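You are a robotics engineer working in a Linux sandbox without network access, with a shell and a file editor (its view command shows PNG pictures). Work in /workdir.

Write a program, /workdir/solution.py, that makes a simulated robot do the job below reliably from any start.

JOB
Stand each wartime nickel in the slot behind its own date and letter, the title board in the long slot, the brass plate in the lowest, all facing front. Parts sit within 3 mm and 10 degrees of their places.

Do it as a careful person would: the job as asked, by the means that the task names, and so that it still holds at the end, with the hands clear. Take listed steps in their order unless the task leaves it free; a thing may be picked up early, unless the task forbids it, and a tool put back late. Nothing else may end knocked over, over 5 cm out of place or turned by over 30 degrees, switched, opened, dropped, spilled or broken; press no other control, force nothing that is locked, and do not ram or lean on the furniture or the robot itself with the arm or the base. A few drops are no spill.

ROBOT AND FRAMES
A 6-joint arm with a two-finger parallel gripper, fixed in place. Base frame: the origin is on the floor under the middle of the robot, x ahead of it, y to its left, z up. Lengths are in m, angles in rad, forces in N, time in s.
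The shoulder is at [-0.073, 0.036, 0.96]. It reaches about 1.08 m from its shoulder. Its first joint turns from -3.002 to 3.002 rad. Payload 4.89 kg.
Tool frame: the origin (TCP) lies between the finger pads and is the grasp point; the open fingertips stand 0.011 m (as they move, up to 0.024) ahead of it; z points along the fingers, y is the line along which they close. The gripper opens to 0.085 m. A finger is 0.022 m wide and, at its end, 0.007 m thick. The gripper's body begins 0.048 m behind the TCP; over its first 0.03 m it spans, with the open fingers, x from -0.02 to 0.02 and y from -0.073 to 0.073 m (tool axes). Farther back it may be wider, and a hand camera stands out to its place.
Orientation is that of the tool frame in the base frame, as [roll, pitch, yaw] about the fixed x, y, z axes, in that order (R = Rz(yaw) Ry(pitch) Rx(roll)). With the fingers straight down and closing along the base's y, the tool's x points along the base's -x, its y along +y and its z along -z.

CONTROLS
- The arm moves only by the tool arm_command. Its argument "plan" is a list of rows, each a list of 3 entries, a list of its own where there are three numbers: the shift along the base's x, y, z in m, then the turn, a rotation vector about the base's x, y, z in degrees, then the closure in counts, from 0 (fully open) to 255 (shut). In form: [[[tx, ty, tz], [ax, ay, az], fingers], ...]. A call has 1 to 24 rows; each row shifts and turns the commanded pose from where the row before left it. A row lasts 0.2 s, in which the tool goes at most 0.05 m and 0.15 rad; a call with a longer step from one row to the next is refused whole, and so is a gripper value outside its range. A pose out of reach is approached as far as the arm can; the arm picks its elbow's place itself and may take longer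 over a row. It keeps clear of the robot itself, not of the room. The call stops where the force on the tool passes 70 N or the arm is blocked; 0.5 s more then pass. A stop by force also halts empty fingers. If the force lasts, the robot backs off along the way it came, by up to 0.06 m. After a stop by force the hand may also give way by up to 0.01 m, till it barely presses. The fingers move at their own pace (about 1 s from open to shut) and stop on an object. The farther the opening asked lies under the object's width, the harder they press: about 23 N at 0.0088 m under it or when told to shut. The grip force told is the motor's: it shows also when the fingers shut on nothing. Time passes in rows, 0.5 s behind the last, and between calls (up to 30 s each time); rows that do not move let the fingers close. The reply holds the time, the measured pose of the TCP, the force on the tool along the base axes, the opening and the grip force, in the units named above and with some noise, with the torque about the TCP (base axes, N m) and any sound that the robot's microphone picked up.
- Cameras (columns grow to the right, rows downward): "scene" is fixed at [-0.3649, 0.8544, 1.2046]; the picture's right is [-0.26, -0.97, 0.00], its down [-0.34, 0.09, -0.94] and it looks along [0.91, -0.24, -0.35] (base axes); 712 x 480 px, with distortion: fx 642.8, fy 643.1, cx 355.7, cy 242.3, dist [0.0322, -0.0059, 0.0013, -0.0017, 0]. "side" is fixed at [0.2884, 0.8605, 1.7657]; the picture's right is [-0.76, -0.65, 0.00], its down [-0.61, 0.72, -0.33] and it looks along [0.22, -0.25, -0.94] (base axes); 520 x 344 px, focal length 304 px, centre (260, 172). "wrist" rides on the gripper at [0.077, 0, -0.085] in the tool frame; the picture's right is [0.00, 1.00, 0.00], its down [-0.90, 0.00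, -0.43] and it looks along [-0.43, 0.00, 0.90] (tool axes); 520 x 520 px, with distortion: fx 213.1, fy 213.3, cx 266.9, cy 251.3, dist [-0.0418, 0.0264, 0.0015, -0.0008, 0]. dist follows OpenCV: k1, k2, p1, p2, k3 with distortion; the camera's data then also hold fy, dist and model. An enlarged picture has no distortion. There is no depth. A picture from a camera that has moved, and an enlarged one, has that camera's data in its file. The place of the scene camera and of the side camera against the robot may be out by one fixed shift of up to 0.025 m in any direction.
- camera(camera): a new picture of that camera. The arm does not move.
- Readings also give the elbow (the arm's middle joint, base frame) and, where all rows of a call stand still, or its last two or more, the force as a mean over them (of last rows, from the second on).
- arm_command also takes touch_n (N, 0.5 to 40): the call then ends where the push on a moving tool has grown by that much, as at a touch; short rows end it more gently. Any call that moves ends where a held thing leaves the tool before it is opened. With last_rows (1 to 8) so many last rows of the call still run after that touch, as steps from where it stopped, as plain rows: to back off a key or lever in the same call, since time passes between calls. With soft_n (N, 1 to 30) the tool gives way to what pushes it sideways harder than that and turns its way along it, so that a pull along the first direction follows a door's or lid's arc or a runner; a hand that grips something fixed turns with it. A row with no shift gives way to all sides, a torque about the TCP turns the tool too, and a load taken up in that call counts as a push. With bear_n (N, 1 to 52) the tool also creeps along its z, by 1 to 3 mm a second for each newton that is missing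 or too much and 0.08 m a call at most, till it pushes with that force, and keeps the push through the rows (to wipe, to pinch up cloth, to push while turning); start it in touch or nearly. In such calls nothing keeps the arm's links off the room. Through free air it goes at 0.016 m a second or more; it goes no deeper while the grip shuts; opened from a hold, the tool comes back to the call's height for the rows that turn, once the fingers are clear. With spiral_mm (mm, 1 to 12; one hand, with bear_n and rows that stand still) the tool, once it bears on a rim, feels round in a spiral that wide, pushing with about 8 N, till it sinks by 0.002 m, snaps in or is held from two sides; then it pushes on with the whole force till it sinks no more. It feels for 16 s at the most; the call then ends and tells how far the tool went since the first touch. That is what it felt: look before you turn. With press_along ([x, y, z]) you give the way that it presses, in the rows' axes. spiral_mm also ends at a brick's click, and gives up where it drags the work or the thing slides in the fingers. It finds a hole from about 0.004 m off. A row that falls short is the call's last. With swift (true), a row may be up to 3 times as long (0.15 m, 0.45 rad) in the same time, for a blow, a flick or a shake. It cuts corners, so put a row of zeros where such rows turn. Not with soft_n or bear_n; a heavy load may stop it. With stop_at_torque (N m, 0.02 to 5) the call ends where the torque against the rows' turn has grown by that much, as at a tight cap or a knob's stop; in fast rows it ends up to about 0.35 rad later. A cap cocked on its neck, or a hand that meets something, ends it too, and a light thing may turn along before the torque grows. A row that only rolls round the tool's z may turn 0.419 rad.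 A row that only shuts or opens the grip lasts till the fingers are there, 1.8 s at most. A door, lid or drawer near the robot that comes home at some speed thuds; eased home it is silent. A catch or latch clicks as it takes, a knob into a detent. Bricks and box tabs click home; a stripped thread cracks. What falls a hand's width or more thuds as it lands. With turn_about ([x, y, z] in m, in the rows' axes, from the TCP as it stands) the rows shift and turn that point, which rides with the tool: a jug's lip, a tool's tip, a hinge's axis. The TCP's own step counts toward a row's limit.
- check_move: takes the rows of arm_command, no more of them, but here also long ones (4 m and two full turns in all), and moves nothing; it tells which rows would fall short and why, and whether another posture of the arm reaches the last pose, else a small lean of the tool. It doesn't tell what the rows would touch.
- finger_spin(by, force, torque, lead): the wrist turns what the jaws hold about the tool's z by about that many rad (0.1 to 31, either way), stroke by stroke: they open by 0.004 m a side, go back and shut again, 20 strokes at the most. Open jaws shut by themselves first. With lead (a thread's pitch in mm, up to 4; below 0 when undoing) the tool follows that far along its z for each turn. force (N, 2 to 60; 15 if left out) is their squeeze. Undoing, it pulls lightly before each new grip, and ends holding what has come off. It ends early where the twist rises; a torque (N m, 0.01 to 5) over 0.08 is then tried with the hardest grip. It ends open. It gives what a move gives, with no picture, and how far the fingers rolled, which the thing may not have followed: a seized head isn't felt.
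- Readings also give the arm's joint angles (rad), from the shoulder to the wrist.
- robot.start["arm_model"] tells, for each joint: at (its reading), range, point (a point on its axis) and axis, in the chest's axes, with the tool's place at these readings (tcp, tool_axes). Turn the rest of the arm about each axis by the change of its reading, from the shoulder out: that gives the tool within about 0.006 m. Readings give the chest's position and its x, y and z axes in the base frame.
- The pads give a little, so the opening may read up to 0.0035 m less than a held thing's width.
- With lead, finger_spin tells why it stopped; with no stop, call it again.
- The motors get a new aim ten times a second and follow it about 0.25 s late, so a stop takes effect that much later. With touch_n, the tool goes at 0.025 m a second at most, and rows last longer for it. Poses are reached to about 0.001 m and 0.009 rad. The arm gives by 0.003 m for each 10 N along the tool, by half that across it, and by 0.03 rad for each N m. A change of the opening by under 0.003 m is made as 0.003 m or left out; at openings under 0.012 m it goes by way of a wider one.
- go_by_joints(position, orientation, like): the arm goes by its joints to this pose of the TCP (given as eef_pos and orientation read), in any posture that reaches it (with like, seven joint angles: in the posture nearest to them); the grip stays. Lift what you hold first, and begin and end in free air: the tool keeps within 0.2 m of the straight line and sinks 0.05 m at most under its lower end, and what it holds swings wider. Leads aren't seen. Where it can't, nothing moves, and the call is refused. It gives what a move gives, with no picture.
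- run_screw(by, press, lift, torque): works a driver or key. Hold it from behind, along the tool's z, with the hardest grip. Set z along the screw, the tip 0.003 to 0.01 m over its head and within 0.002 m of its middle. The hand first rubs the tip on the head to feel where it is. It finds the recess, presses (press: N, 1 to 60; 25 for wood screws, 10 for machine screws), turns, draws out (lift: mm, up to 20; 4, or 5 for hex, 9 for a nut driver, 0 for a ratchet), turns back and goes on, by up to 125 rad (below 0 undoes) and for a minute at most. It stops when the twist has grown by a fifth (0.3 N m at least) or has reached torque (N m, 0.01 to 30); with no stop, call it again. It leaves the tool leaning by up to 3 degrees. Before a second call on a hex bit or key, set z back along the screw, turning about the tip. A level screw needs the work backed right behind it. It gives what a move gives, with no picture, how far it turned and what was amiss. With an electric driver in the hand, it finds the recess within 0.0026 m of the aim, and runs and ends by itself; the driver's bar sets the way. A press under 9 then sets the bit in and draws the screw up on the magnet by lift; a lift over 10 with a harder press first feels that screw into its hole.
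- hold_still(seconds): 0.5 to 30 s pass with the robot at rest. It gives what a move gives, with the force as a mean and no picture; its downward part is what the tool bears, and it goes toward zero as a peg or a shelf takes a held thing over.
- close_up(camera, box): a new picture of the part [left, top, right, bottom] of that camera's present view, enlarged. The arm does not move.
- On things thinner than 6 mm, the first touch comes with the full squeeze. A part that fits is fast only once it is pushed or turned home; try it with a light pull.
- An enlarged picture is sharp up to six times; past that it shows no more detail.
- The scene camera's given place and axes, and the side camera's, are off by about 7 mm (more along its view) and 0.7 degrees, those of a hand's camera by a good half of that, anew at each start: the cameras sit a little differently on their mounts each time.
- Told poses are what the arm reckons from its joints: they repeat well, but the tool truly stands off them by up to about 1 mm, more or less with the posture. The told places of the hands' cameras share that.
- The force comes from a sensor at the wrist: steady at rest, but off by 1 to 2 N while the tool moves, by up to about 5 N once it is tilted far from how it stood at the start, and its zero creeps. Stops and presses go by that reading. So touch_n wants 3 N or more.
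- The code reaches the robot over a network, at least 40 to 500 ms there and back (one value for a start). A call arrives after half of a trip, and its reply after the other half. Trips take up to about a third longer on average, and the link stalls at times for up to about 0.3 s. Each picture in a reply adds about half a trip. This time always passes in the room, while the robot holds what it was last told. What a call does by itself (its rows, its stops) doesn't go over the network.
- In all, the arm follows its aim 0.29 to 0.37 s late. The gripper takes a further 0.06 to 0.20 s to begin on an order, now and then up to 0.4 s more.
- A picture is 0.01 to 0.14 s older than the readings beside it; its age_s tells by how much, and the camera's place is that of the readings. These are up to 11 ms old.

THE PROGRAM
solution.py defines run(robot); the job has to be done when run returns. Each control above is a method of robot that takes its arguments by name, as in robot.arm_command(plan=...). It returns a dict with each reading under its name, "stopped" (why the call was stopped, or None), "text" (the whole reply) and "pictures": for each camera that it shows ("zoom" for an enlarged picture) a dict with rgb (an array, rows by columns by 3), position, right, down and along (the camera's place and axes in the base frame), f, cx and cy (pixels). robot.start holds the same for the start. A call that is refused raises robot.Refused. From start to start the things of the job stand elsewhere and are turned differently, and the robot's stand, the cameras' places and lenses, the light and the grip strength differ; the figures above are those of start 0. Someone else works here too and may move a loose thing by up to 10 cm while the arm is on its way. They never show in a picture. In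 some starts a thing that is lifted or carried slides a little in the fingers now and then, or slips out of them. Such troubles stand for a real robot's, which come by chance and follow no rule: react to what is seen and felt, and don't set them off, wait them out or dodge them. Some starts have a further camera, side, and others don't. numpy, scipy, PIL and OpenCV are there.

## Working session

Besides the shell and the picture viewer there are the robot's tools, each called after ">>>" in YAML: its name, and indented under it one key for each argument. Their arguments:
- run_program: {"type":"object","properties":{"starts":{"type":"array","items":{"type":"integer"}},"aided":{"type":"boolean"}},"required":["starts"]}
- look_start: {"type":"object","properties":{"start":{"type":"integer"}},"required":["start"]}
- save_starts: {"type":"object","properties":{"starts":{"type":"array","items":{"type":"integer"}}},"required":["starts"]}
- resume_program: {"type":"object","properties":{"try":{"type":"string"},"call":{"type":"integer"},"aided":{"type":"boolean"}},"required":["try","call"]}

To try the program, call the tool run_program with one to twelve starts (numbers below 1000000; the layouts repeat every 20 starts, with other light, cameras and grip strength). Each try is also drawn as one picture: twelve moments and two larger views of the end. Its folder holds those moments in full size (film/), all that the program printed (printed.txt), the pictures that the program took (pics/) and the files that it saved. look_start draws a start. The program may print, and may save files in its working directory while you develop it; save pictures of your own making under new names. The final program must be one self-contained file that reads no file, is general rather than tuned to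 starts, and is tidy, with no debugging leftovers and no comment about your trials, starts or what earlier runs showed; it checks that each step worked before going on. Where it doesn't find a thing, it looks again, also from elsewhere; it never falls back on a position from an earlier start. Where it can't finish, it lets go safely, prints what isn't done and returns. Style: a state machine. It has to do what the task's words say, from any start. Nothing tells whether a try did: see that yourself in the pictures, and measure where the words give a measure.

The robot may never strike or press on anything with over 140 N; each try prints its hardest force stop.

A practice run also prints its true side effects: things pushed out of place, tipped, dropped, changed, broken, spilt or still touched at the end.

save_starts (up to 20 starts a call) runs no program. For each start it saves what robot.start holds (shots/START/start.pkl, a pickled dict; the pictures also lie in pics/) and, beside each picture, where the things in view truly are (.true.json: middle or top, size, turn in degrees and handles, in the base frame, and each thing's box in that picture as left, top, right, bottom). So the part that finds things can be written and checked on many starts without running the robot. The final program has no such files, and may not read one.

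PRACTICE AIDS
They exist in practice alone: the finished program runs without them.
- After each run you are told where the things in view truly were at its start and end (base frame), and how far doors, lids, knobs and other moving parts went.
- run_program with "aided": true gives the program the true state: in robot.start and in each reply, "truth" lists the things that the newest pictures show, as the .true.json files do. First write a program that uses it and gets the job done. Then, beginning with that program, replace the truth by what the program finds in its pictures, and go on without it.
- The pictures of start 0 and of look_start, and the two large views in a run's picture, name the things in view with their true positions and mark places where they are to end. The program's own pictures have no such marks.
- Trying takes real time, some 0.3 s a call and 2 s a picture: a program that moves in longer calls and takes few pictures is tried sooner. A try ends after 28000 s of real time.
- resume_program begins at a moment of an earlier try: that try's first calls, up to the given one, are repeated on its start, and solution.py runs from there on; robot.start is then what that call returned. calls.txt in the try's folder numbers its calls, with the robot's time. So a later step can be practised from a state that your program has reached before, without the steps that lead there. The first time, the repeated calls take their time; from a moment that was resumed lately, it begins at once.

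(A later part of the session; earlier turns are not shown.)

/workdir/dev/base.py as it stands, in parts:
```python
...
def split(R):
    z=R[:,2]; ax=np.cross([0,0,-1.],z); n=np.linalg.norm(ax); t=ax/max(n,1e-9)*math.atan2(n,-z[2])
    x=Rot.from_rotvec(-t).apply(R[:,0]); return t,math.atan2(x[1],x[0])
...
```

>>> run_program:
  starts: [100,101,102,103,104,105,106,107,108,109,110,111]

```text
start 100: the program ran to its end; ended at 693 s after 340 calls; force stops 0; side effects: none; picture: runs/019_start100/film.png
truly, at the start (base frame, m): stepped coin stand middle [0.515, 0.667, 0.795], turned -49.0 degrees; wartime nickel holder middle [0.675, 0.543, 0.793], turned -43.0 degrees; wartime nickel holder middle [0.271, 0.825, 0.793], turned -44.0 degrees; wartime nickel holder middle [0.688, 0.44, 0.793], turned -43.0 degrees; wartime nickel holder middle [0.26, 0.928, 0.793], turned -44.0 degrees; wartime nickel holder middle [0.374, 0.816, 0.793], turned -44.0 degrees; wartime nickel holder middle [0.733, 0.488, 0.793], turned -43.0 degrees; wartime nickel holder middle [0.214, 0.881, 0.793], turned -44.0 degrees; wartime nickel holder middle [0.63, 0.495, 0.793], turned -43.0 degrees; wartime nickel holder middle [0.746, 0.386, 0.793], turned -43.0 degrees; wartime nickel holder middle [0.328, 0.769, 0.793], turned -44.0 degrees; wartime nickel holder middle [0.317, 0.872, 0.793], turned -44.0 degrees; title board middle [0.781, 0.539, 0.81], turned -43.0 degrees; brass plate middle [0.366, 0.922, 0.782], turned -44.0 degrees
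truly, at the end (base frame, m): stepped coin stand middle [0.515, 0.667, 0.795], turned -49.0 degrees; wartime nickel holder middle [0.418, 0.708, 0.806], turned -49.0 degrees; wartime nickel holder middle [0.459, 0.661, 0.806], turned -49.0 degrees; wartime nickel holder middle [0.501, 0.613, 0.806], turned -49.0 degrees; wartime nickel holder middle [0.541, 0.566, 0.806], turned -49.0 degrees; wartime nickel holder middle [0.454, 0.74, 0.826], turned -49.0 degrees; wartime nickel holder middle [0.496, 0.692, 0.826], turned -49.0 degrees; wartime nickel holder middle [0.537, 0.644, 0.826], turned -49.0 degrees; wartime nickel holder middle [0.578, 0.597, 0.826], turned -49.0 degrees; wartime nickel holder middle [0.511, 0.748, 0.846], turned -49.0 degrees; wartime nickel holder middle [0.552, 0.7, 0.846], turned -49.0 degrees; wartime nickel holder middle [0.593, 0.653, 0.846], turned -49.0 degrees; title board middle [0.58, 0.724, 0.854], turned -49.0 degrees; brass plate middle [0.448, 0.61, 0.78], turned -49.0 degrees; first nickel board middle [0.316, 0.871, 0.768], turned -45.0 degrees; second nickel board middle [0.732, 0.488, 0.774], turned -43.0 degrees
All parts stand in their slots.

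start 101: the program ran to its end; ended at 803 s after 366 calls; force stops 0; side effects: none; picture: runs/019_start101/film.png
truly, at the start (base frame, m): stepped coin stand middle [0.541, 0.603, 0.795], turned -50.0 degrees; wartime nickel holder middle [0.682, 0.411, 0.793], turned -47.0 degrees; wartime nickel holder middle [0.277, 0.751, 0.793], turned -33.0 degrees; wartime nickel holder middle [0.688, 0.308, 0.793], turned -47.0 degrees; wartime nickel holder middle [0.245, 0.85, 0.793], turned -33.0 degrees; wartime nickel holder middle [0.38, 0.763, 0.793], turned -33.0 degrees; wartime nickel holder middle [0.737, 0.353, 0.793], turned -47.0 degrees; wartime nickel holder middle [0.209, 0.794, 0.793], turned -33.0 degrees; wartime nickel holder middle [0.634, 0.366, 0.793], turned -47.0 degrees; wartime nickel holder middle [0.743, 0.249, 0.793], turned -47.0 degrees; wartime nickel holder middle [0.344, 0.708, 0.793], turned -33.0 degrees; wartime nickel holder middle [0.312, 0.806, 0.793], turned -33.0 degrees; title board middle [0.788, 0.4, 0.81], turned -47.0 degrees; brass plate middle [0.35, 0.865, 0.782], turned -33.0 degrees
truly, at the end (base frame, m): stepped coin stand middle [0.541, 0.604, 0.795], turned -50.0 degrees; wartime nickel holder middle [0.445, 0.645, 0.806], turned -50.0 degrees; wartime nickel holder middle [0.486, 0.598, 0.806], turned -50.0 degrees; wartime nickel holder middle [0.526, 0.55, 0.806], turned -49.0 degrees; wartime nickel holder middle [0.567, 0.502, 0.806], turned -50.0 degrees; wartime nickel holder middle [0.481, 0.677, 0.826], turned -50.0 degrees; wartime nickel holder middle [0.522, 0.628, 0.826], turned -50.0 degrees; wartime nickel holder middle [0.563, 0.581, 0.826], turned -50.0 degrees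; wartime nickel holder middle [0.604, 0.533, 0.826], turned -50.0 degrees; wartime nickel holder middle [0.538, 0.684, 0.846], turned -50.0 degrees; wartime nickel holder middle [0.579, 0.635, 0.846], turned -50.0 degrees; wartime nickel holder middle [0.62, 0.588, 0.846], turned -50.0 degrees; title board middle [0.607, 0.659, 0.854], turned -50.0 degrees; brass plate middle [0.474, 0.546, 0.78], turned -50.0 degrees; first nickel board middle [0.313, 0.807, 0.768], turned -33.0 degrees; second nickel board middle [0.737, 0.353, 0.774], turned -47.0 degrees
All parts stand in their slots.

start 102: the program ran to its end; ended at 706 s after 362 calls; force stops 0; side effects: none; picture: runs/019_start102/film.png
truly, at the start (base frame, m): stepped coin stand middle [0.535, 0.632, 0.795], turned -42.0 degrees; wartime nickel holder middle [0.722, 0.465, 0.793], turned -37.0 degrees; wartime nickel holder middle [0.31, 0.8, 0.793], turned -39.0 degrees; wartime nickel holder middle [0.746, 0.364, 0.793], turned -37.0 degrees; wartime nickel holder middle [0.29, 0.902, 0.793], turned -39.0 degrees; wartime nickel holder middle [0.414, 0.8, 0.793], turned -39.0 degrees; wartime nickel holder middle [0.786, 0.417, 0.793], turned -37.0 degrees; wartime nickel holder middle [0.249, 0.851, 0.793], turned -39.0 degrees; wartime nickel holder middle [0.682, 0.412, 0.793], turned -37.0 degrees; wartime nickel holder middle [0.81, 0.316, 0.793], turned -37.0 degrees; wartime nickel holder middle [0.372, 0.749, 0.793], turned -39.0 degrees; wartime nickel holder middle [0.352, 0.851, 0.793], turned -39.0 degrees; title board middle [0.828, 0.473, 0.81], turned -37.0 degrees; brass plate middle [0.397, 0.905, 0.782], turned -39.0 degrees; first nickel board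 middle [0.354, 0.852, 0.768], turned -39.0 degrees
truly, at the end (base frame, m): stepped coin stand middle [0.535, 0.632, 0.795], turned -42.0 degrees; wartime nickel holder middle [0.434, 0.661, 0.806], turned -42.0 degrees; wartime nickel holder middle [0.48, 0.619, 0.806], turned -42.0 degrees; wartime nickel holder middle [0.527, 0.577, 0.806], turned -42.0 degrees; wartime nickel holder middle [0.573, 0.535, 0.806], turned -42.0 degrees; wartime nickel holder middle [0.466, 0.697, 0.826], turned -42.0 degrees; wartime nickel holder middle [0.512, 0.655, 0.826], turned -42.0 degrees; wartime nickel holder middle [0.559, 0.612, 0.826], turned -42.0 degrees; wartime nickel holder middle [0.605, 0.57, 0.826], turned -42.0 degrees; wartime nickel holder middle [0.521, 0.711, 0.846], turned -42.0 degrees; wartime nickel holder middle [0.568, 0.669, 0.846], turned -42.0 degrees; wartime nickel holder middle [0.615, 0.627, 0.846], turned -42.0 degrees; title board middle [0.592, 0.696, 0.854], turned -42.0 degrees; brass plate middle [0.475, 0.567, 0.78], turned -42.0 degrees; first nickel board middle [0.353, 0.851, 0.768], turned -39.0 degrees; second nickel board middle [0.786, 0.417, 0.774], turned -37.0 degrees
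All parts stand in their slots.

start 103: the program ran to its end; ended at 1125 s after 501 calls; force stops 0; side effects: none; picture: runs/019_start103/film.png
truly, at the start (base frame, m): stepped coin stand middle [0.679, 0.639, 0.796], turned -147.0 degrees; wartime nickel holder middle [0.759, 0.451, 0.793], turned -47.0 degrees; wartime nickel holder middle [0.307, 0.785, 0.793], turned -48.0 degrees; wartime nickel holder middle [0.765, 0.348, 0.793], turned -47.0 degrees; wartime nickel holder middle [0.303, 0.889, 0.793], turned -48.0 degrees; wartime nickel holder middle [0.41, 0.77, 0.793], turned -48.0 degrees; wartime nickel holder middle [0.813, 0.393, 0.793], turned -47.0 degrees; wartime nickel holder middle [0.254, 0.845, 0.793], turned -48.0 degrees; wartime nickel holder middle [0.71, 0.407, 0.793], turned -47.0 degrees; wartime nickel holder middle [0.819, 0.289, 0.793], turned -47.0 degrees; wartime nickel holder middle [0.361, 0.726, 0.793], turned -48.0 degrees; wartime nickel holder middle [0.356, 0.829, 0.793], turned -48.0 degrees; title board middle [0.865, 0.44, 0.81], turned -47.0 degrees; brass plate middle [0.408, 0.876, 0.782], turned -48.0 degrees
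truly, at the end (base frame, m): stepped coin stand middle [0.679, 0.639, 0.796], turned -147.0 degrees; wartime nickel holder middle [0.732, 0.729, 0.808], turned -147.0 degrees; wartime nickel holder middle [0.68, 0.695, 0.807], turned -147.0 degrees; wartime nickel holder middle [0.627, 0.66, 0.807], turned -147.0 degrees; wartime nickel holder middle [0.574, 0.626, 0.806], turned -147.0 degrees; wartime nickel holder middle [0.758, 0.689, 0.828], turned -147.0 degrees; wartime nickel holder middle [0.706, 0.654, 0.827], turned -147.0 degrees; wartime nickel holder middle [0.653, 0.62, 0.827], turned -147.0 degrees; wartime nickel holder middle [0.6, 0.586, 0.826], turned -147.0 degrees; wartime nickel holder middle [0.758, 0.631, 0.848], turned -147.0 degrees; wartime nickel holder middle [0.705, 0.597, 0.847], turned -147.0 degrees; wartime nickel holder middle [0.653, 0.563, 0.847], turned -147.0 degrees; title board middle [0.725, 0.567, 0.856], turned -147.0 degrees; brass plate middle [0.63, 0.714, 0.781], turned -147.0 degrees; first nickel board middle [0.355, 0.828, 0.768], turned -48.0 degrees; nickel middle [0.696, 0.928, 0.763], turned 33.0 degrees
All parts stand in their slots.

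start 104: the program ran to its end; ended at 735 s after 363 calls; force stops 0; side effects: none; picture: runs/019_start104/film.png
truly, at the start (base frame, m): stepped coin stand middle [0.487, 0.62, 0.795], turned -52.0 degrees; wartime nickel holder middle [0.654, 0.463, 0.793], turned -42.0 degrees; wartime nickel holder middle [0.237, 0.825, 0.793], turned -51.0 degrees; wartime nickel holder middle [0.669, 0.361, 0.793], turned -42.0 degrees; wartime nickel holder middle [0.238, 0.929, 0.793], turned -51.0 degrees; wartime nickel holder middle [0.339, 0.805, 0.793], turned -51.0 degrees; wartime nickel holder middle [0.713, 0.41, 0.793], turned -42.0 degrees; wartime nickel holder middle [0.187, 0.887, 0.793], turned -51.0 degrees; wartime nickel holder middle [0.609, 0.414, 0.793], turned -42.0 degrees; wartime nickel holder middle [0.728, 0.307, 0.793], turned -42.0 degrees; wartime nickel holder middle [0.288, 0.763, 0.793], turned -51.0 degrees; wartime nickel holder middle [0.289, 0.867, 0.793], turned -51.0 degrees; title board middle [0.76, 0.462, 0.81], turned -42.0 degrees; brass plate middle [0.343, 0.911, 0.782], turned -51.0 degrees
truly, at the end (base frame, m): stepped coin stand middle [0.487, 0.62, 0.795], turned -52.0 degrees; wartime nickel holder middle [0.392, 0.666, 0.806], turned -52.0 degrees; wartime nickel holder middle [0.431, 0.617, 0.806], turned -52.0 degrees; wartime nickel holder middle [0.47, 0.567, 0.806], turned -52.0 degrees; wartime nickel holder middle [0.509, 0.517, 0.806], turned -52.0 degrees; wartime nickel holder middle [0.429, 0.696, 0.826], turned -52.0 degrees; wartime nickel holder middle [0.469, 0.646, 0.826], turned -52.0 degrees; wartime nickel holder middle [0.507, 0.597, 0.826], turned -52.0 degrees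; wartime nickel holder middle [0.546, 0.547, 0.826], turned -52.0 degrees; wartime nickel holder middle [0.487, 0.701, 0.846], turned -52.0 degrees; wartime nickel holder middle [0.526, 0.651, 0.846], turned -52.0 degrees; wartime nickel holder middle [0.564, 0.602, 0.846], turned -52.0 degrees; title board middle [0.554, 0.674, 0.854], turned -52.0 degrees; brass plate middle [0.417, 0.566, 0.78], turned -52.0 degrees; first nickel board middle [0.29, 0.868, 0.768], turned -51.0 degrees; second nickel board middle [0.713, 0.41, 0.774], turned -42.0 degrees
All parts stand in their slots.

start 105: the program ran to its end; ended at 688 s after 346 calls; force stops 0; side effects: none; picture: runs/019_start105/film.png
truly, at the start (base frame, m): stepped coin stand middle [0.441, 0.602, 0.795], turned -46.0 degrees; wartime nickel holder middle [0.639, 0.436, 0.793], turned -56.0 degrees; wartime nickel holder middle [0.216, 0.763, 0.793], turned -44.0 degrees; wartime nickel holder middle [0.63, 0.332, 0.793], turned -56.0 degrees; wartime nickel holder middle [0.205, 0.867, 0.793], turned -44.0 degrees; wartime nickel holder middle [0.319, 0.755, 0.793], turned -44.0 degrees; wartime nickel holder middle [0.684, 0.37, 0.793], turned -56.0 degrees; wartime nickel holder middle [0.159, 0.819, 0.793], turned -44.0 degrees; wartime nickel holder middle [0.584, 0.398, 0.793], turned -56.0 degrees; wartime nickel holder middle [0.675, 0.266, 0.793], turned -56.0 degrees; wartime nickel holder middle [0.273, 0.707, 0.793], turned -44.0 degrees; wartime nickel holder middle [0.262, 0.811, 0.793], turned -44.0 degrees; title board middle [0.742, 0.409, 0.81], turned -56.0 degrees; brass plate middle [0.311, 0.861, 0.782], turned -44.0 degrees; second nickel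 board middle [0.686, 0.371, 0.774], turned -56.0 degrees
truly, at the end (base frame, m): stepped coin stand middle [0.441, 0.601, 0.795], turned -46.0 degrees; wartime nickel holder middle [0.342, 0.638, 0.806], turned -46.0 degrees; wartime nickel holder middle [0.386, 0.592, 0.806], turned -47.0 degrees; wartime nickel holder middle [0.429, 0.547, 0.806], turned -46.0 degrees; wartime nickel holder middle [0.473, 0.501, 0.806], turned -46.0 degrees; wartime nickel holder middle [0.377, 0.671, 0.826], turned -46.0 degrees; wartime nickel holder middle [0.421, 0.625, 0.826], turned -46.0 degrees; wartime nickel holder middle [0.464, 0.58, 0.826], turned -46.0 degrees; wartime nickel holder middle [0.507, 0.534, 0.826], turned -46.0 degrees; wartime nickel holder middle [0.433, 0.681, 0.846], turned -46.0 degrees; wartime nickel holder middle [0.477, 0.635, 0.846], turned -46.0 degrees; wartime nickel holder middle [0.52, 0.59, 0.846], turned -46.0 degrees; title board middle [0.503, 0.661, 0.854], turned -46.0 degrees; brass plate middle [0.377, 0.54, 0.78], turned -46.0 degrees; first nickel board middle [0.263, 0.812, 0.768], turned -44.0 degrees; second nickel board middle [0.685, 0.371, 0.774], turned -56.0 degrees
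truly, parts that move: scale power button slides from 0 (shut) to 2 (open) mm: -0 at the start, -0 to -0 on the way, -0 at the end
All parts stand in their slots.

start 106: the program ran to its end; ended at 1064 s after 381 calls; force stops 0; side effects: none; picture: runs/019_start106/film.png
truly, at the start (base frame, m): stepped coin stand middle [0.635, 0.682, 0.796], turned -155.0 degrees; wartime nickel holder middle [0.752, 0.46, 0.793], turned -56.0 degrees; wartime nickel holder middle [0.274, 0.791, 0.793], turned -47.0 degrees; wartime nickel holder middle [0.741, 0.356, 0.793], turned -56.0 degrees; wartime nickel holder middle [0.268, 0.894, 0.793], turned -47.0 degrees; wartime nickel holder middle [0.377, 0.777, 0.793], turned -47.0 degrees; wartime nickel holder middle [0.796, 0.393, 0.793], turned -56.0 degrees; wartime nickel holder middle [0.22, 0.849, 0.793], turned -47.0 degrees; wartime nickel holder middle [0.697, 0.423, 0.793], turned -56.0 degrees; wartime nickel holder middle [0.786, 0.29, 0.793], turned -56.0 degrees; wartime nickel holder middle [0.329, 0.732, 0.793], turned -47.0 degrees; wartime nickel holder middle [0.323, 0.836, 0.793], turned -47.0 degrees; title board middle [0.854, 0.432, 0.81], turned -56.0 degrees; brass plate middle [0.374, 0.883, 0.782], turned -47.0 degrees
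truly, at the end (base frame, m): stepped coin stand middle [0.635, 0.682, 0.796], turned -155.0 degrees; wartime nickel holder middle [0.701, 0.764, 0.808], turned -155.0 degrees; wartime nickel holder middle [0.644, 0.737, 0.807], turned -155.0 degrees; wartime nickel holder middle [0.587, 0.711, 0.807], turned -155.0 degrees; wartime nickel holder middle [0.53, 0.684, 0.806], turned -155.0 degrees; wartime nickel holder middle [0.721, 0.72, 0.828], turned -155.0 degrees; wartime nickel holder middle [0.664, 0.694, 0.827], turned -155.0 degrees; wartime nickel holder middle [0.607, 0.667, 0.827], turned -155.0 degrees; wartime nickel holder middle [0.55, 0.64, 0.826], turned -155.0 degrees; wartime nickel holder middle [0.713, 0.664, 0.848], turned -155.0 degrees; wartime nickel holder middle [0.655, 0.637, 0.847], turned -155.0 degrees; wartime nickel holder middle [0.599, 0.61, 0.847], turned -155.0 degrees; title board middle [0.671, 0.605, 0.856], turned -155.0 degrees; brass plate middle [0.598, 0.762, 0.781], turned -155.0 degrees; first nickel board middle [0.323, 0.836, 0.768], turned -47.0 degrees; nickel middle [0.68, 0.945, 0.763], turned 40.0 degrees
All parts stand in their slots.

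start 107: the program ran to its end; ended at 742 s after 358 calls; force stops 0; side effects: none; picture: runs/019_start107/film.png
truly, at the start (base frame, m): stepped coin stand middle [0.478, 0.596, 0.795], turned -42.0 degrees; wartime nickel holder middle [0.614, 0.413, 0.793], turned -41.0 degrees; wartime nickel holder middle [0.213, 0.764, 0.793], turned -46.0 degrees; wartime nickel holder middle [0.632, 0.311, 0.793], turned -41.0 degrees; wartime nickel holder middle [0.204, 0.867, 0.793], turned -46.0 degrees; wartime nickel holder middle [0.316, 0.753, 0.793], turned -46.0 degrees; wartime nickel holder middle [0.675, 0.361, 0.793], turned -41.0 degrees; wartime nickel holder middle [0.157, 0.821, 0.793], turned -46.0 degrees; wartime nickel holder middle [0.571, 0.363, 0.793], turned -41.0 degrees; wartime nickel holder middle [0.693, 0.259, 0.793], turned -41.0 degrees; wartime nickel holder middle [0.269, 0.706, 0.793], turned -46.0 degrees; wartime nickel holder middle [0.26, 0.81, 0.793], turned -46.0 degrees; title board middle [0.721, 0.414, 0.81], turned -41.0 degrees; brass plate middle [0.31, 0.859, 0.782], turned -46.0 degrees
truly, at the end (base frame, m): stepped coin stand middle [0.478, 0.596, 0.795], turned -42.0 degrees; wartime nickel holder middle [0.377, 0.624, 0.806], turned -42.0 degrees; wartime nickel holder middle [0.423, 0.583, 0.806], turned -42.0 degrees; wartime nickel holder middle [0.47, 0.541, 0.806], turned -42.0 degrees; wartime nickel holder middle [0.517, 0.499, 0.806], turned -42.0 degrees; wartime nickel holder middle [0.408, 0.661, 0.826], turned -42.0 degrees; wartime nickel holder middle [0.456, 0.618, 0.826], turned -42.0 degrees; wartime nickel holder middle [0.502, 0.577, 0.826], turned -42.0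 degrees; wartime nickel holder middle [0.549, 0.535, 0.826], turned -42.0 degrees; wartime nickel holder middle [0.463, 0.675, 0.846], turned -42.0 degrees; wartime nickel holder middle [0.511, 0.633, 0.846], turned -42.0 degrees; wartime nickel holder middle [0.558, 0.591, 0.846], turned -42.0 degrees; title board middle [0.535, 0.66, 0.854], turned -42.0 degrees; brass plate middle [0.419, 0.53, 0.78], turned -42.0 degrees; second nickel board middle [0.675, 0.36, 0.774], turned -41.0 degrees; first nickel board middle [0.26, 0.809, 0.768], turned -46.0 degrees
All parts stand in their slots.

start 108: the program ran to its end; ended at 887 s after 461 calls; force stops 0; side effects: none; picture: runs/019_start108/film.png
truly, at the start (base frame, m): stepped coin stand middle [0.568, 0.569, 0.795], turned -41.0 degrees; wartime nickel holder middle [0.726, 0.402, 0.793], turned -47.0 degrees; wartime nickel holder middle [0.305, 0.744, 0.793], turned -56.0 degrees; wartime nickel holder middle [0.731, 0.298, 0.793], turned -47.0 degrees; wartime nickel holder middle [0.315, 0.848, 0.793], turned -56.0 degrees; wartime nickel holder middle [0.405, 0.715, 0.793], turned -56.0 degrees; wartime nickel holder middle [0.78, 0.343, 0.793], turned -47.0 degrees; wartime nickel holder middle [0.26, 0.811, 0.793], turned -56.0 degrees; wartime nickel holder middle [0.677, 0.357, 0.793], turned -47.0 degrees; wartime nickel holder middle [0.785, 0.239, 0.793], turned -47.0 degrees; wartime nickel holder middle [0.35, 0.678, 0.793], turned -56.0 degrees; wartime nickel holder middle [0.36, 0.782, 0.793], turned -56.0 degrees; title board middle [0.831, 0.39, 0.81], turned -47.0 degrees; brass plate middle [0.418, 0.821, 0.782], turned -56.0 degrees
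truly, at the end (base frame, m): stepped coin stand middle [0.568, 0.569, 0.795], turned -41.0 degrees; wartime nickel holder middle [0.467, 0.596, 0.806], turned -41.0 degrees; wartime nickel holder middle [0.514, 0.556, 0.806], turned -41.0 degrees; wartime nickel holder middle [0.561, 0.514, 0.806], turned -41.0 degrees; wartime nickel holder middle [0.609, 0.473, 0.806], turned -41.0 degrees; wartime nickel holder middle [0.498, 0.633, 0.826], turned -41.0 degrees; wartime nickel holder middle [0.546, 0.591, 0.826], turned -41.0 degrees; wartime nickel holder middle [0.593, 0.55, 0.826], turned -41.0 degrees; wartime nickel holder middle [0.641, 0.509, 0.826], turned -41.0 degrees; wartime nickel holder middle [0.553, 0.648, 0.846], turned -41.0 degrees; wartime nickel holder middle [0.601, 0.607, 0.846], turned -41.0 degrees; wartime nickel holder middle [0.649, 0.566, 0.846], turned -41.0 degrees; title board middle [0.625, 0.634, 0.854], turned -41.0 degrees; brass plate middle [0.511, 0.503, 0.78], turned -41.0 degrees; second nickel board middle [0.782, 0.345, 0.774], turned -47.0 degrees; first nickel board middle [0.362, 0.783, 0.768], turned -56.0 degrees
All parts stand in their slots.

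start 109: the program ran to its end; ended at 815 s after 391 calls; force stops 0; side effects: none; picture: runs/019_start109/film.png
truly, at the start (base frame, m): stepped coin stand middle [0.469, 0.517, 0.795], turned -44.0 degrees; wartime nickel holder middle [0.627, 0.371, 0.793], turned -55.0 degrees; wartime nickel holder middle [0.186, 0.734, 0.793], turned -55.0 degrees; wartime nickel holder middle [0.618, 0.268, 0.793], turned -55.0 degrees; wartime nickel holder middle [0.194, 0.838, 0.793], turned -55.0 degrees; wartime nickel holder middle [0.286, 0.707, 0.793], turned -55.0 degrees; wartime nickel holder middle [0.672, 0.305, 0.793], turned -55.0 degrees; wartime nickel holder middle [0.14, 0.8, 0.793], turned -55.0 degrees; wartime nickel holder middle [0.572, 0.334, 0.793], turned -55.0 degrees; wartime nickel holder middle [0.663, 0.202, 0.793], turned -55.0 degrees; wartime nickel holder middle [0.232, 0.669, 0.793], turned -55.0 degrees; wartime nickel holder middle [0.24, 0.772, 0.793], turned -55.0 degrees; title board middle [0.73, 0.345, 0.81], turned -55.0 degrees; brass plate middle [0.297, 0.812, 0.782], turned -55.0 degrees
truly, at the end (base frame, m): stepped coin stand middle [0.469, 0.517, 0.795], turned -44.0 degrees; wartime nickel holder middle [0.369, 0.549, 0.806], turned -43.0 degrees; wartime nickel holder middle [0.414, 0.506, 0.806], turned -44.0 degrees; wartime nickel holder middle [0.46, 0.462, 0.806], turned -43.0 degrees; wartime nickel holder middle [0.505, 0.418, 0.806], turned -44.0 degrees; wartime nickel holder middle [0.402, 0.584, 0.826], turned -43.0 degrees; wartime nickel holder middle [0.447, 0.54, 0.826], turned -44.0 degrees; wartime nickel holder middle [0.493, 0.497, 0.826], turned -44.0 degrees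; wartime nickel holder middle [0.538, 0.453, 0.826], turned -44.0 degrees; wartime nickel holder middle [0.457, 0.597, 0.846], turned -44.0 degrees; wartime nickel holder middle [0.503, 0.553, 0.846], turned -44.0 degrees; wartime nickel holder middle [0.549, 0.51, 0.846], turned -44.0 degrees; title board middle [0.528, 0.58, 0.854], turned -44.0 degrees; brass plate middle [0.408, 0.453, 0.78], turned -44.0 degrees; second nickel board middle [0.673, 0.306, 0.774], turned -55.0 degrees; first nickel board middle [0.241, 0.773, 0.768], turned -55.0 degrees
truly, parts that move: coin case lid turns from 0 (shut) to 105 (open) degrees: -0 at the start, -0 to -0 on the way, -0 at the end
All parts stand in their slots.

start 110: the program ran to its end; ended at 869 s after 375 calls; force stops 0; side effects: none; picture: runs/019_start110/film.png
truly, at the start (base frame, m): stepped coin stand middle [0.546, 0.618, 0.796], turned 117.0 degrees; wartime nickel holder middle [0.646, 0.391, 0.793], turned -47.0 degrees; wartime nickel holder middle [0.224, 0.748, 0.793], turned -40.0 degrees; wartime nickel holder middle [0.651, 0.287, 0.793], turned -47.0 degrees; wartime nickel holder middle [0.206, 0.85, 0.793], turned -40.0 degrees; wartime nickel holder middle [0.328, 0.747, 0.793], turned -40.0 degrees; wartime nickel holder middle [0.7, 0.332, 0.793], turned -47.0 degrees; wartime nickel holder middle [0.163, 0.8, 0.793], turned -40.0 degrees; wartime nickel holder middle [0.597, 0.346, 0.793], turned -47.0 degrees; wartime nickel holder middle [0.706, 0.228, 0.793], turned -47.0 degrees; wartime nickel holder middle [0.285, 0.696, 0.793], turned -40.0 degrees; wartime nickel holder middle [0.267, 0.798, 0.793], turned -40.0 degrees; title board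 middle [0.752, 0.379, 0.81], turned -47.0 degrees; brass plate middle [0.312, 0.852, 0.782], turned -40.0 degrees
truly, at the end (base frame, m): stepped coin stand middle [0.545, 0.618, 0.796], turned 117.0 degrees; wartime nickel holder middle [0.629, 0.554, 0.808], turned 117.0 degrees; wartime nickel holder middle [0.6, 0.611, 0.808], turned 117.0 degrees; wartime nickel holder middle [0.572, 0.667, 0.808], turned 117.0 degrees; wartime nickel holder middle [0.543, 0.722, 0.808], turned 117.0 degrees; wartime nickel holder middle [0.586, 0.533, 0.827], turned 117.0 degrees; wartime nickel holder middle [0.557, 0.589, 0.827], turned 117.0 degrees; wartime nickel holder middle [0.529, 0.645, 0.827], turned 117.0 degrees; wartime nickel holder middle [0.5, 0.701, 0.827], turned 117.0 degrees; wartime nickel holder middle [0.529, 0.538, 0.847], turned 117.0 degrees; wartime nickel holder middle [0.5, 0.595, 0.847], turned 117.0 degrees; wartime nickel holder middle [0.471, 0.651, 0.847], turned 117.0 degrees; title board middle [0.468, 0.578, 0.855], turned 117.0 degrees; brass plate middle [0.624, 0.658, 0.782], turned 117.0 degrees; nickel middle [0.794, 0.69, 0.763], turned -40.0 degrees; nickel middle [0.777, 0.707, 0.763], turned -30.0 degrees
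truly, parts that move: scale tare button slides from 0 (shut) to 2 (open) mm: -0 at the start, -0 to -0 on the way, -0 at the end
All parts stand in their slots.

start 111: the program ran to its end; ended at 953 s after 378 calls; force stops 0; side effects: none; picture: runs/019_start111/film.png
truly, at the start (base frame, m): stepped coin stand middle [0.529, 0.64, 0.796], turned 61.0 degrees; wartime nickel holder middle [0.662, 0.493, 0.793], turned -47.0 degrees; wartime nickel holder middle [0.247, 0.791, 0.793], turned -43.0 degrees; wartime nickel holder middle [0.669, 0.39, 0.793], turned -47.0 degrees; wartime nickel holder middle [0.232, 0.893, 0.793], turned -43.0 degrees; wartime nickel holder middle [0.35, 0.785, 0.793], turned -43.0 degrees; wartime nickel holder middle [0.717, 0.435, 0.793], turned -47.0 degrees; wartime nickel holder middle [0.188, 0.845, 0.793], turned -43.0 degrees; wartime nickel holder middle [0.614, 0.448, 0.793], turned -47.0 degrees; wartime nickel holder middle [0.724, 0.331, 0.793], turned -47.0 degrees; wartime nickel holder middle [0.306, 0.737, 0.793], turned -43.0 degrees; wartime nickel holder middle [0.291, 0.839, 0.793], turned -43.0 degrees; title board middle [0.768, 0.483, 0.81], turned -47.0 degrees; brass plate middle [0.338, 0.891, 0.782], turned -43.0 degrees
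truly, at the end (base frame, m): stepped coin stand middle [0.529, 0.64, 0.796], turned 61.0 degrees; wartime nickel holder middle [0.524, 0.536, 0.808], turned 61.0 degrees; wartime nickel holder middle [0.554, 0.591, 0.808], turned 61.0 degrees; wartime nickel holder middle [0.584, 0.646, 0.808], turned 61.0 degrees; wartime nickel holder middle [0.614, 0.701, 0.808], turned 62.0 degrees; wartime nickel holder middle [0.481, 0.559, 0.827], turned 61.0 degrees; wartime nickel holder middle [0.511, 0.614, 0.827], turned 61.0 degrees; wartime nickel holder middle [0.542, 0.669, 0.827], turned 61.0 degrees; wartime nickel holder middle [0.572, 0.724, 0.827], turned 61.0 degrees; wartime nickel holder middle [0.454, 0.61, 0.847], turned 61.0 degrees; wartime nickel holder middle [0.484, 0.665, 0.847], turned 61.0 degrees; wartime nickel holder middle [0.515, 0.72, 0.847], turned 61.0 degrees; title board middle [0.453, 0.682, 0.855], turned 61.0 degrees; brass plate middle [0.606, 0.598, 0.783], turned 61.0 degrees; second nickel board middle [0.714, 0.432, 0.774], turned -47.0 degrees; nickel middle [0.794, 0.761, 0.763], turned -40.0 degrees
All parts stand in their slots.
```

View /workdir/runs/019_start103/film.png

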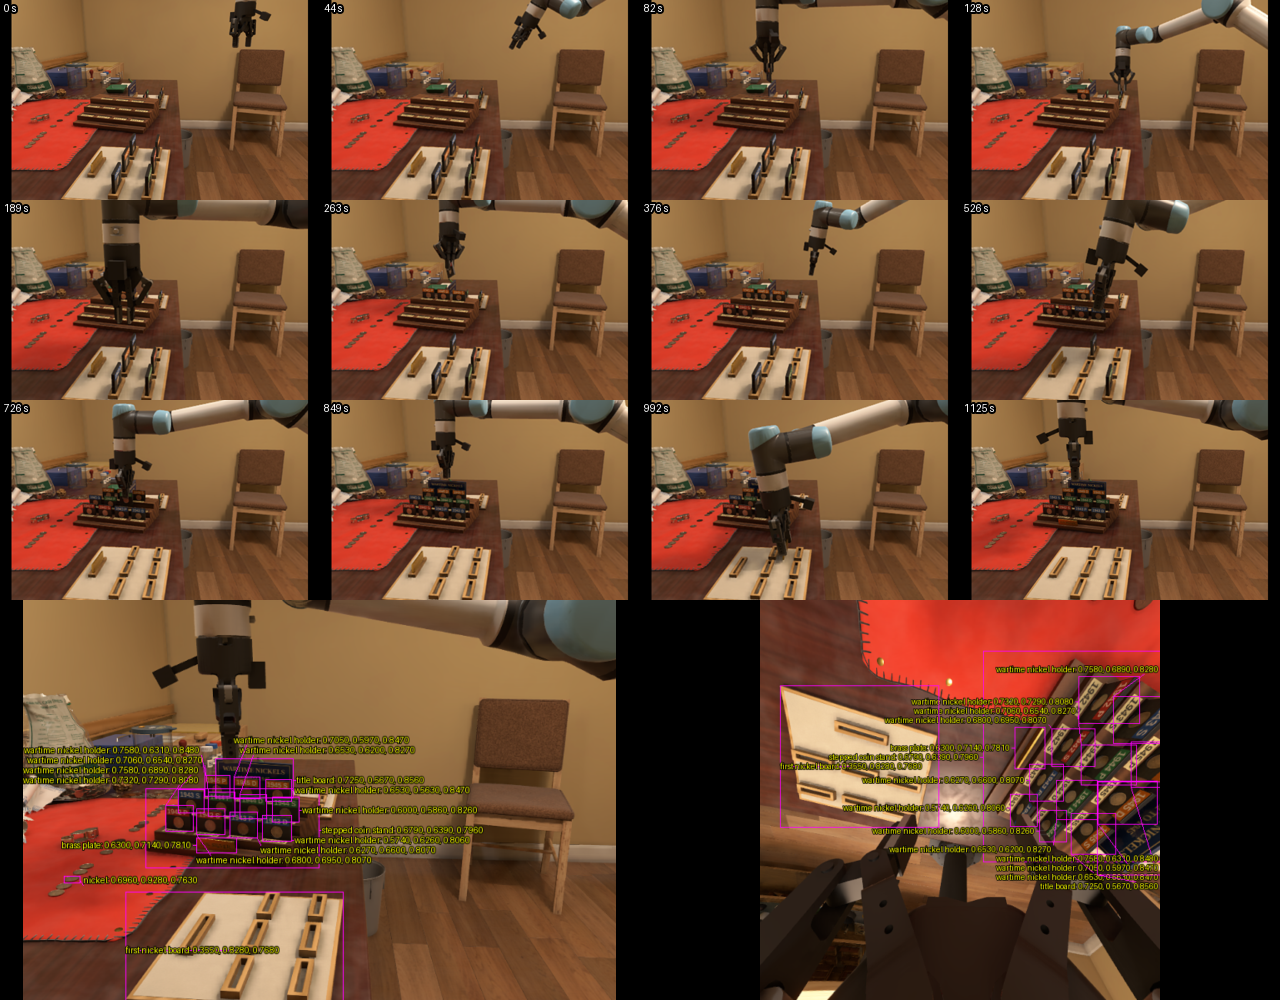

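```bash
cd /workdir; cp solution.py old/solution_v5_clean_run019.py; ls runs/019_start103 runs/019_start103/film; ls runs/019_start103/pics | tail -5; for s in runs/019_start1*; do echo $s $(grep -c -i "thud" $s/calls.txt) $(grep -c -i "left the tool" $s/calls.txt); done; tail -3 runs/019_start103/calls.txt | cut -c1-300
```

```text
runs/019_start103:
calls.txt
film
film.png
pics
printed.txt
solution.py

runs/019_start103/film:
00_0s.png
01_44s.png
02_82s.png
03_128s.png
04_189s.png
05_263s.png
06_376s.png
07_526s.png
08_726s.png
09_849s.png
10_992s.png
11_1125s.png
552_zoom.png
554_zoom.json
554_zoom.png
556_zoom.json
556_zoom.png
runs/019_start100 0 0
runs/019_start101 0 0
runs/019_start102 0 0
runs/019_start103 0 0
runs/019_start104 0 0
runs/019_start105 0 0
runs/019_start106 0 0
runs/019_start107 0 0
runs/019_start108 0 0
runs/019_start109 0 0
runs/019_start110 0 0
runs/019_start111 0 0
499 1123.1 s arm_command
500 1123.2 s close_up
501 1124.9 s arm_command
```

```bash
cd /workdir && cat > dev/last.py <<'E'
import sys,glob,cv2,numpy as np
run=sys.argv[1]; size=int(sys.argv[2]) if len(sys.argv)>2 else 480
ims=[]
for d in sorted(glob.glob(f'/workdir/runs/{run}_start*')):
    if len(sys.argv)>3 and d.split('start')[1] not in sys.argv[3].split(','): continue
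    f=sorted(glob.glob(d+'/pics/*_zoom.png'),key=lambda s:int(s.split('/')[-1].split('_')[0]))[-1]
    im=cv2.resize(cv2.imread(f),(size,size),interpolation=cv2.INTER_AREA)
    cv2.putText(im,d.split('start')[1],(5,20),0,0.7,(0,255,255),2); ims.append(im)
n=3 if len(ims)<=6 else 4
while len(ims)%n: ims.append(ims[0]*0)
cv2.imwrite('/workdir/m.png',np.vstack([np.hstack(ims[i:i+n]) for i in range(0,len(ims),n)]))
E
python3 dev/last.py 019 480
```

```text
(no output)
```

View /workdir/m.png

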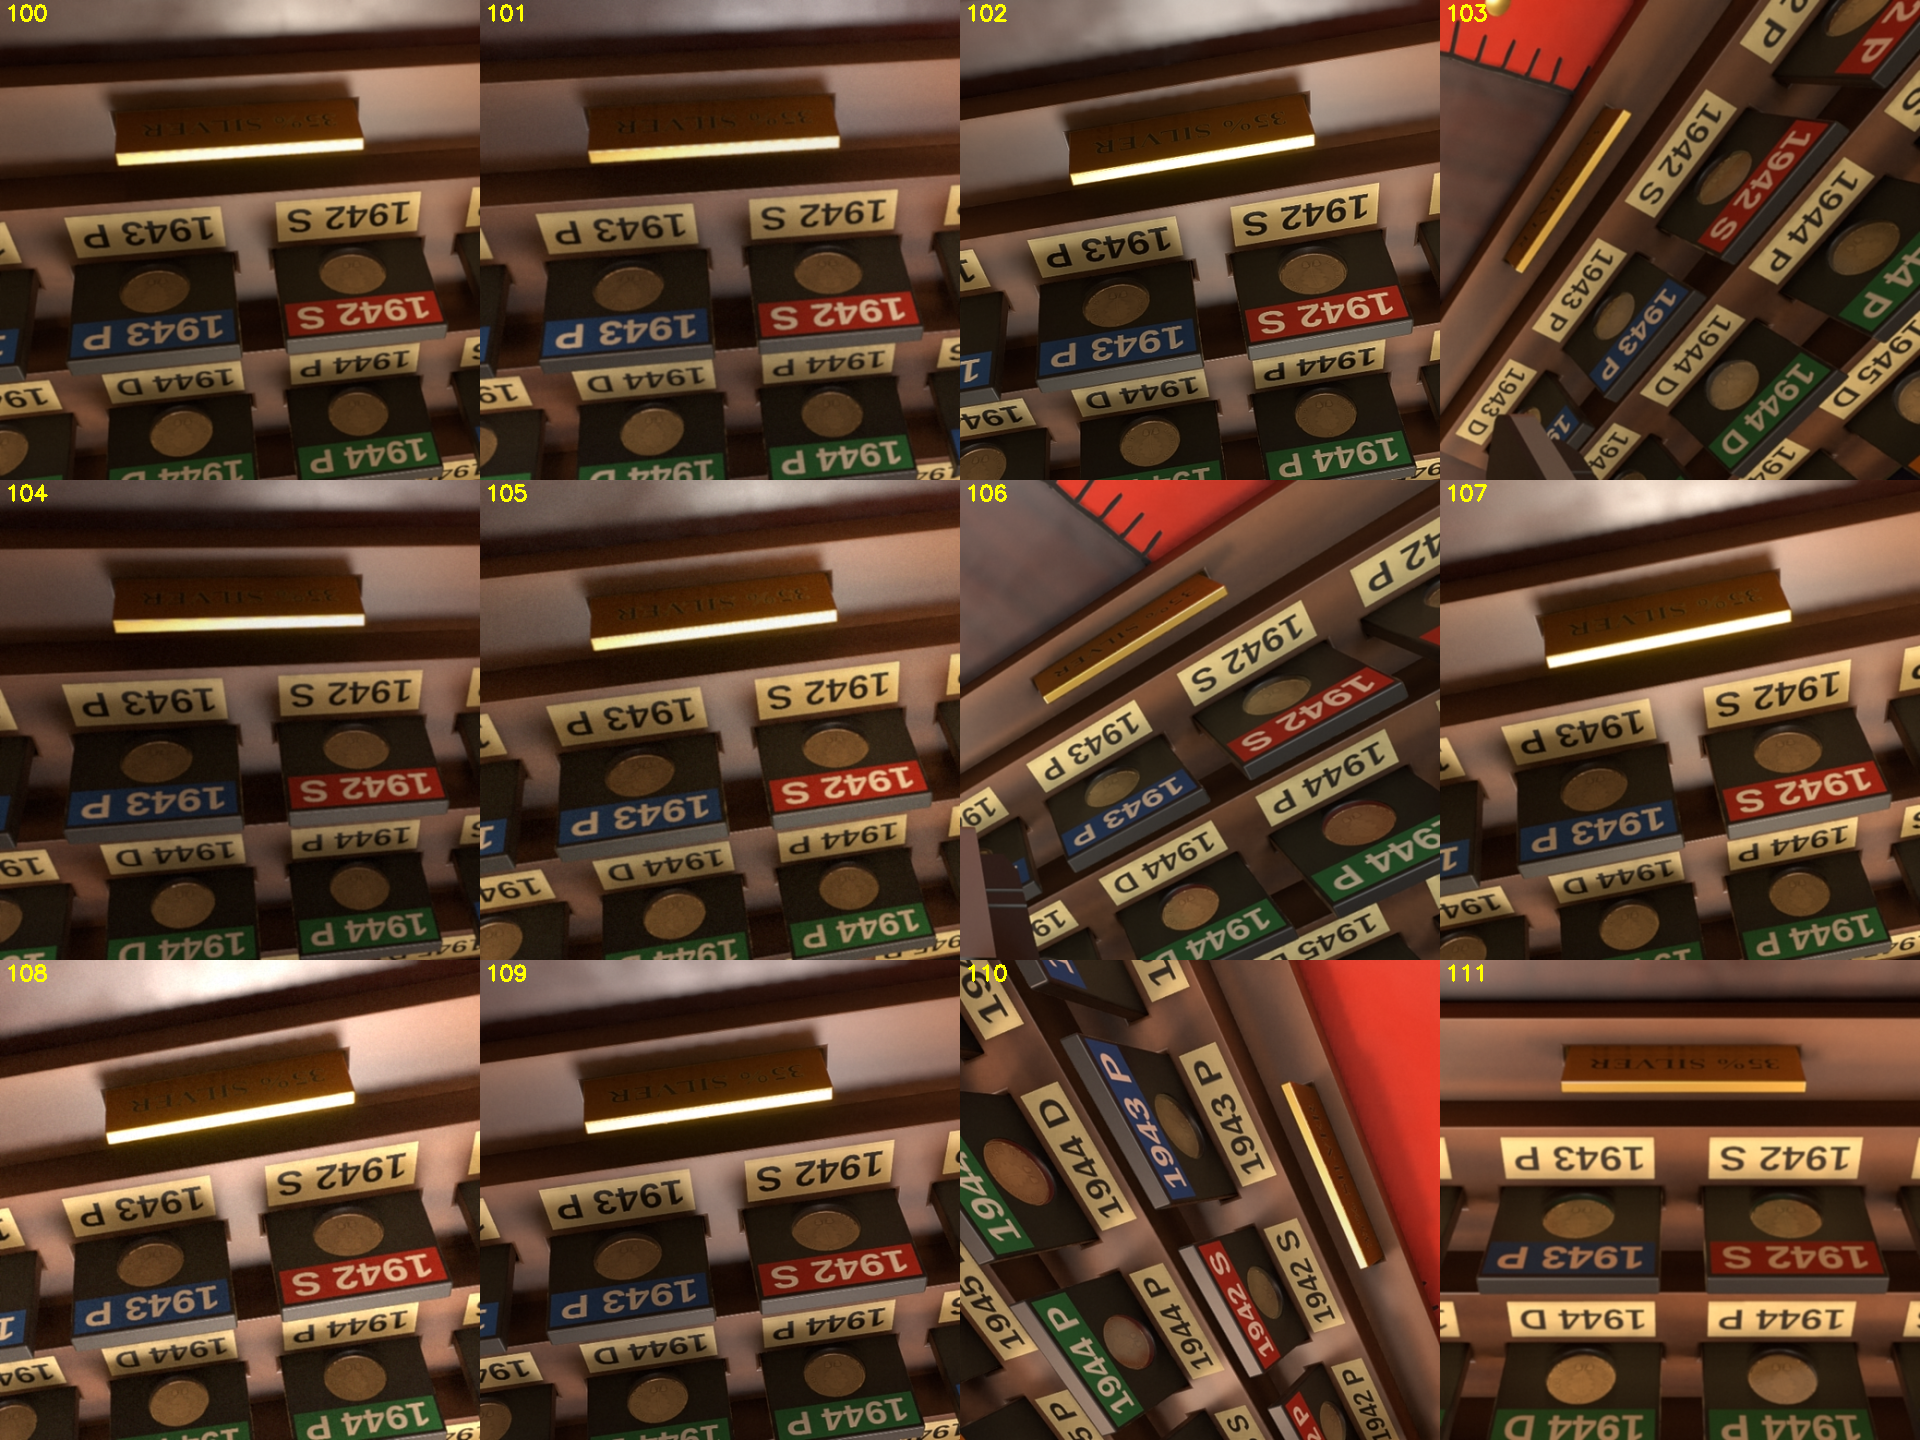

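```bash
cd /workdir && grep -H "left the tool\|lose " runs/01[0-8]_*/dev.txt | cut -c1-220 | sed 's/the commanded pose.*one//' | head -60
```

```text
runs/010_start4/dev.txt:   STOP 40 stopped in row 6: the held thing left the tool; 
runs/010_start4/dev.txt:   STOP 144 stopped in row 9: the held thing left the tool; 
runs/010_start4/dev.txt:   STOP 211 stopped in row 6: the held thing left the tool; 
runs/010_start5/dev.txt:   STOP 248 stopped in row 6: the held thing left the tool; 
runs/012_start0/dev.txt:   STOP 121 insert stopped in row 4: the held thing left the tool;  [459.  662.7 915.8] [0.6, 0.5, -0.2]
runs/012_start0/dev.txt:[121-121 t266 c0.0] lose 1942 S 
runs/012_start0/dev.txt:   STOP 344 lift stopped in row 3: the held thing left the tool;  [361.9 919.8 816.4] [-1.1, -0.8, 0.3]
runs/012_start0/dev.txt:[344-344 t713 c0.0] lose brass plate 
runs/012_start4/dev.txt:   STOP 555 sight_slot stopped in row 7: the held thing left the tool;  [459.3 605.6 959. ] [-0.7, 0.2, -1.2]
runs/012_start4/dev.txt:[555-555 t1163 c0.0] lose brass plate 
runs/012_start5/dev.txt:   STOP 183 sight_slot stopped in row 7: the held thing left the tool;  [306.1 769.8 946.9] [0.4, 1.4, 0.2]
runs/012_start5/dev.txt:[183-183 t379 c0.0] lose 1945 S 
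runs/012_start5/dev.txt:   STOP 769 insert stopped in row 9: the held thing left the tool;  [370.9 540.7 881.6] [0.9, 0.3, 0.6]
runs/012_start5/dev.txt:[769-769 t1722 c0.0] lose brass plate 
runs/012_start5/dev.txt:   STOP 793 insert stopped in row 6: the held thing left the tool;  [363.9 548.6 911.2] [1.4, 0.7, 0.2]
runs/012_start5/dev.txt:[793-793 t1786 c0.0] lose brass plate 
runs/012_start5/dev.txt:   STOP 1035 sight_slot stopped in row 6: the held thing left the tool;  [373.1 541.7 954.5] [0.9, 0.4, 1.3]
runs/012_start5/dev.txt:[1035-1035 t2339 c0.0] lose brass plate 
runs/014_start10/dev.txt:   STOP 34 insert stopped in row 11: the held thing left the tool;  [500.7 592.7 929.4] [0.3, -0.2, -0.3]
runs/014_start10/dev.txt:[34-34 t84 c0.0] lose 1945 D 
runs/014_start14/dev.txt:   STOP 289 sight_slot stopped in row 12: the held thing left the tool;  [361.  663.4 953.1] [0.1, 0.4, 0.4]
runs/014_start14/dev.txt:[289-289 t607 c0.0] lose 1944 D 
runs/015_start1/dev.txt:[318-318 t658 c0.0] lose title board 
runs/015_start12/dev.txt:   STOP 90 sight_slot stopped in row 9: the held thing left the tool;  [375.4 780.4 950.6] [0.2, -0.3, 0.3]
runs/015_start12/dev.txt:[90-90 t201 c0.0] lose 1945 S 
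runs/015_start12/dev.txt:[478-478 t1120 c0.0] lose title board 
runs/015_start2/dev.txt:   STOP 133 sight_slot stopped in row 10: the held thing left the tool;  [422.9 735.2 957.5] [-0.8, -0.3, 0.7]
runs/015_start2/dev.txt:[133-133 t278 c0.0] lose 1942 S 
runs/015_start2/dev.txt:   STOP 154 sight_slot stopped in row 5: the held thing left the tool;  [742.4 369.2 939.3] [-0.8, -0.7, 0.5]
runs/015_start2/dev.txt:[154-154 t342 c0.0] lose 1943 P 
runs/015_start2/dev.txt:   STOP 180 insert stopped in row 4: the held thing left the tool;  [526.8 577.2 913.1] [-0.3, -0.1, 0.3]
runs/015_start2/dev.txt:[180-180 t408 c0.0] lose 1943 P 
runs/015_start2/dev.txt:   STOP 263 insert stopped in row 6: the held thing left the tool;  [466.4 602.6 881.1] [-0.7, -0.6, 0.0]
runs/015_start2/dev.txt:[263-263 t647 c0.0] lose 1942 S 
runs/015_start2/dev.txt:[415-415 t945 c0.0] lose title board 
runs/015_start7/dev.txt:[331-331 t698 c0.0] lose title board 
runs/015_start8/dev.txt:[322-322 t658 c0.0] lose title board 
runs/015_start9/dev.txt:[371-371 t786 c0.0] lose title board 
runs/016_start38/dev.txt:   STOP 309 sight_slot stopped in row 5: the held thing left the tool;  [795.3 349.8 940.6] [-0.5, -0.3, -0.4]
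runs/016_start38/dev.txt:[309-309 t594 c0.0] lose 1944 P 
runs/016_start39/dev.txt:   STOP 139 insert stopped in row 3: the held thing left the tool;  [488.8 573.5 918.9] [-0.5, 0.0, -0.3]
runs/016_start39/dev.txt:[139-139 t304 c0.0] lose 1942 S 
runs/016_start39/dev.txt:   STOP 233 insert stopped in row 5: the held thing left the tool;  [521.  607.9 905.5] [-0.8, -0.5, -0.1]
runs/016_start39/dev.txt:[233-233 t515 c0.0] lose 1944 P 
runs/016_start47/dev.txt:   STOP 225 sight_slot stopped in row 6: the held thing left the tool;  [330.8 744.6 942.4] [1.0, 1.2, 0.6]
runs/016_start47/dev.txt:[225-225 t489 c0.0] lose 1943 S 
runs/017_start38/dev.txt:   STOP 387 sight_slot stopped in row 3: the held thing left the tool;  [847.  395.  941.1] [-0.9, -0.4, 0.1]
runs/017_start38/dev.txt:[387-387 t717 c0.0] lose title board 
runs/017_start53/dev.txt:   STOP 385 sight_slot stopped in row 19: the held thing left the tool;  [626.2 397.7 973.9] [0.0, -0.4, 0.5]
runs/017_start53/dev.txt:[385-385 t865 c0.0] lose title board 
runs/018_start60/dev.txt:[81-81 t190 c0.0] lose 1945 S 
runs/018_start60/dev.txt:[325-325 t742 c0.0] lose title board 
runs/018_start60/dev.txt:[512-512 t1180 c0.0] lose brass plate 
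runs/018_start61/dev.txt:[343-343 t687 c0.0] lose title board 
runs/018_start61/dev.txt:[363-363 t737 c0.0] lose brass plate 
runs/018_start62/dev.txt:[35-35 t85 c0.0] lose 1945 D 
runs/018_start62/dev.txt:[383-383 t820 c0.0] lose brass plate 
runs/018_start63/dev.txt:[30-30 t72 c0.0] lose 1945 D 
runs/018_start63/dev.txt:[440-440 t986 c0.0] lose title board 
runs/018_start63/dev.txt:[466-466 t1041 c0.0] lose brass plate 
```

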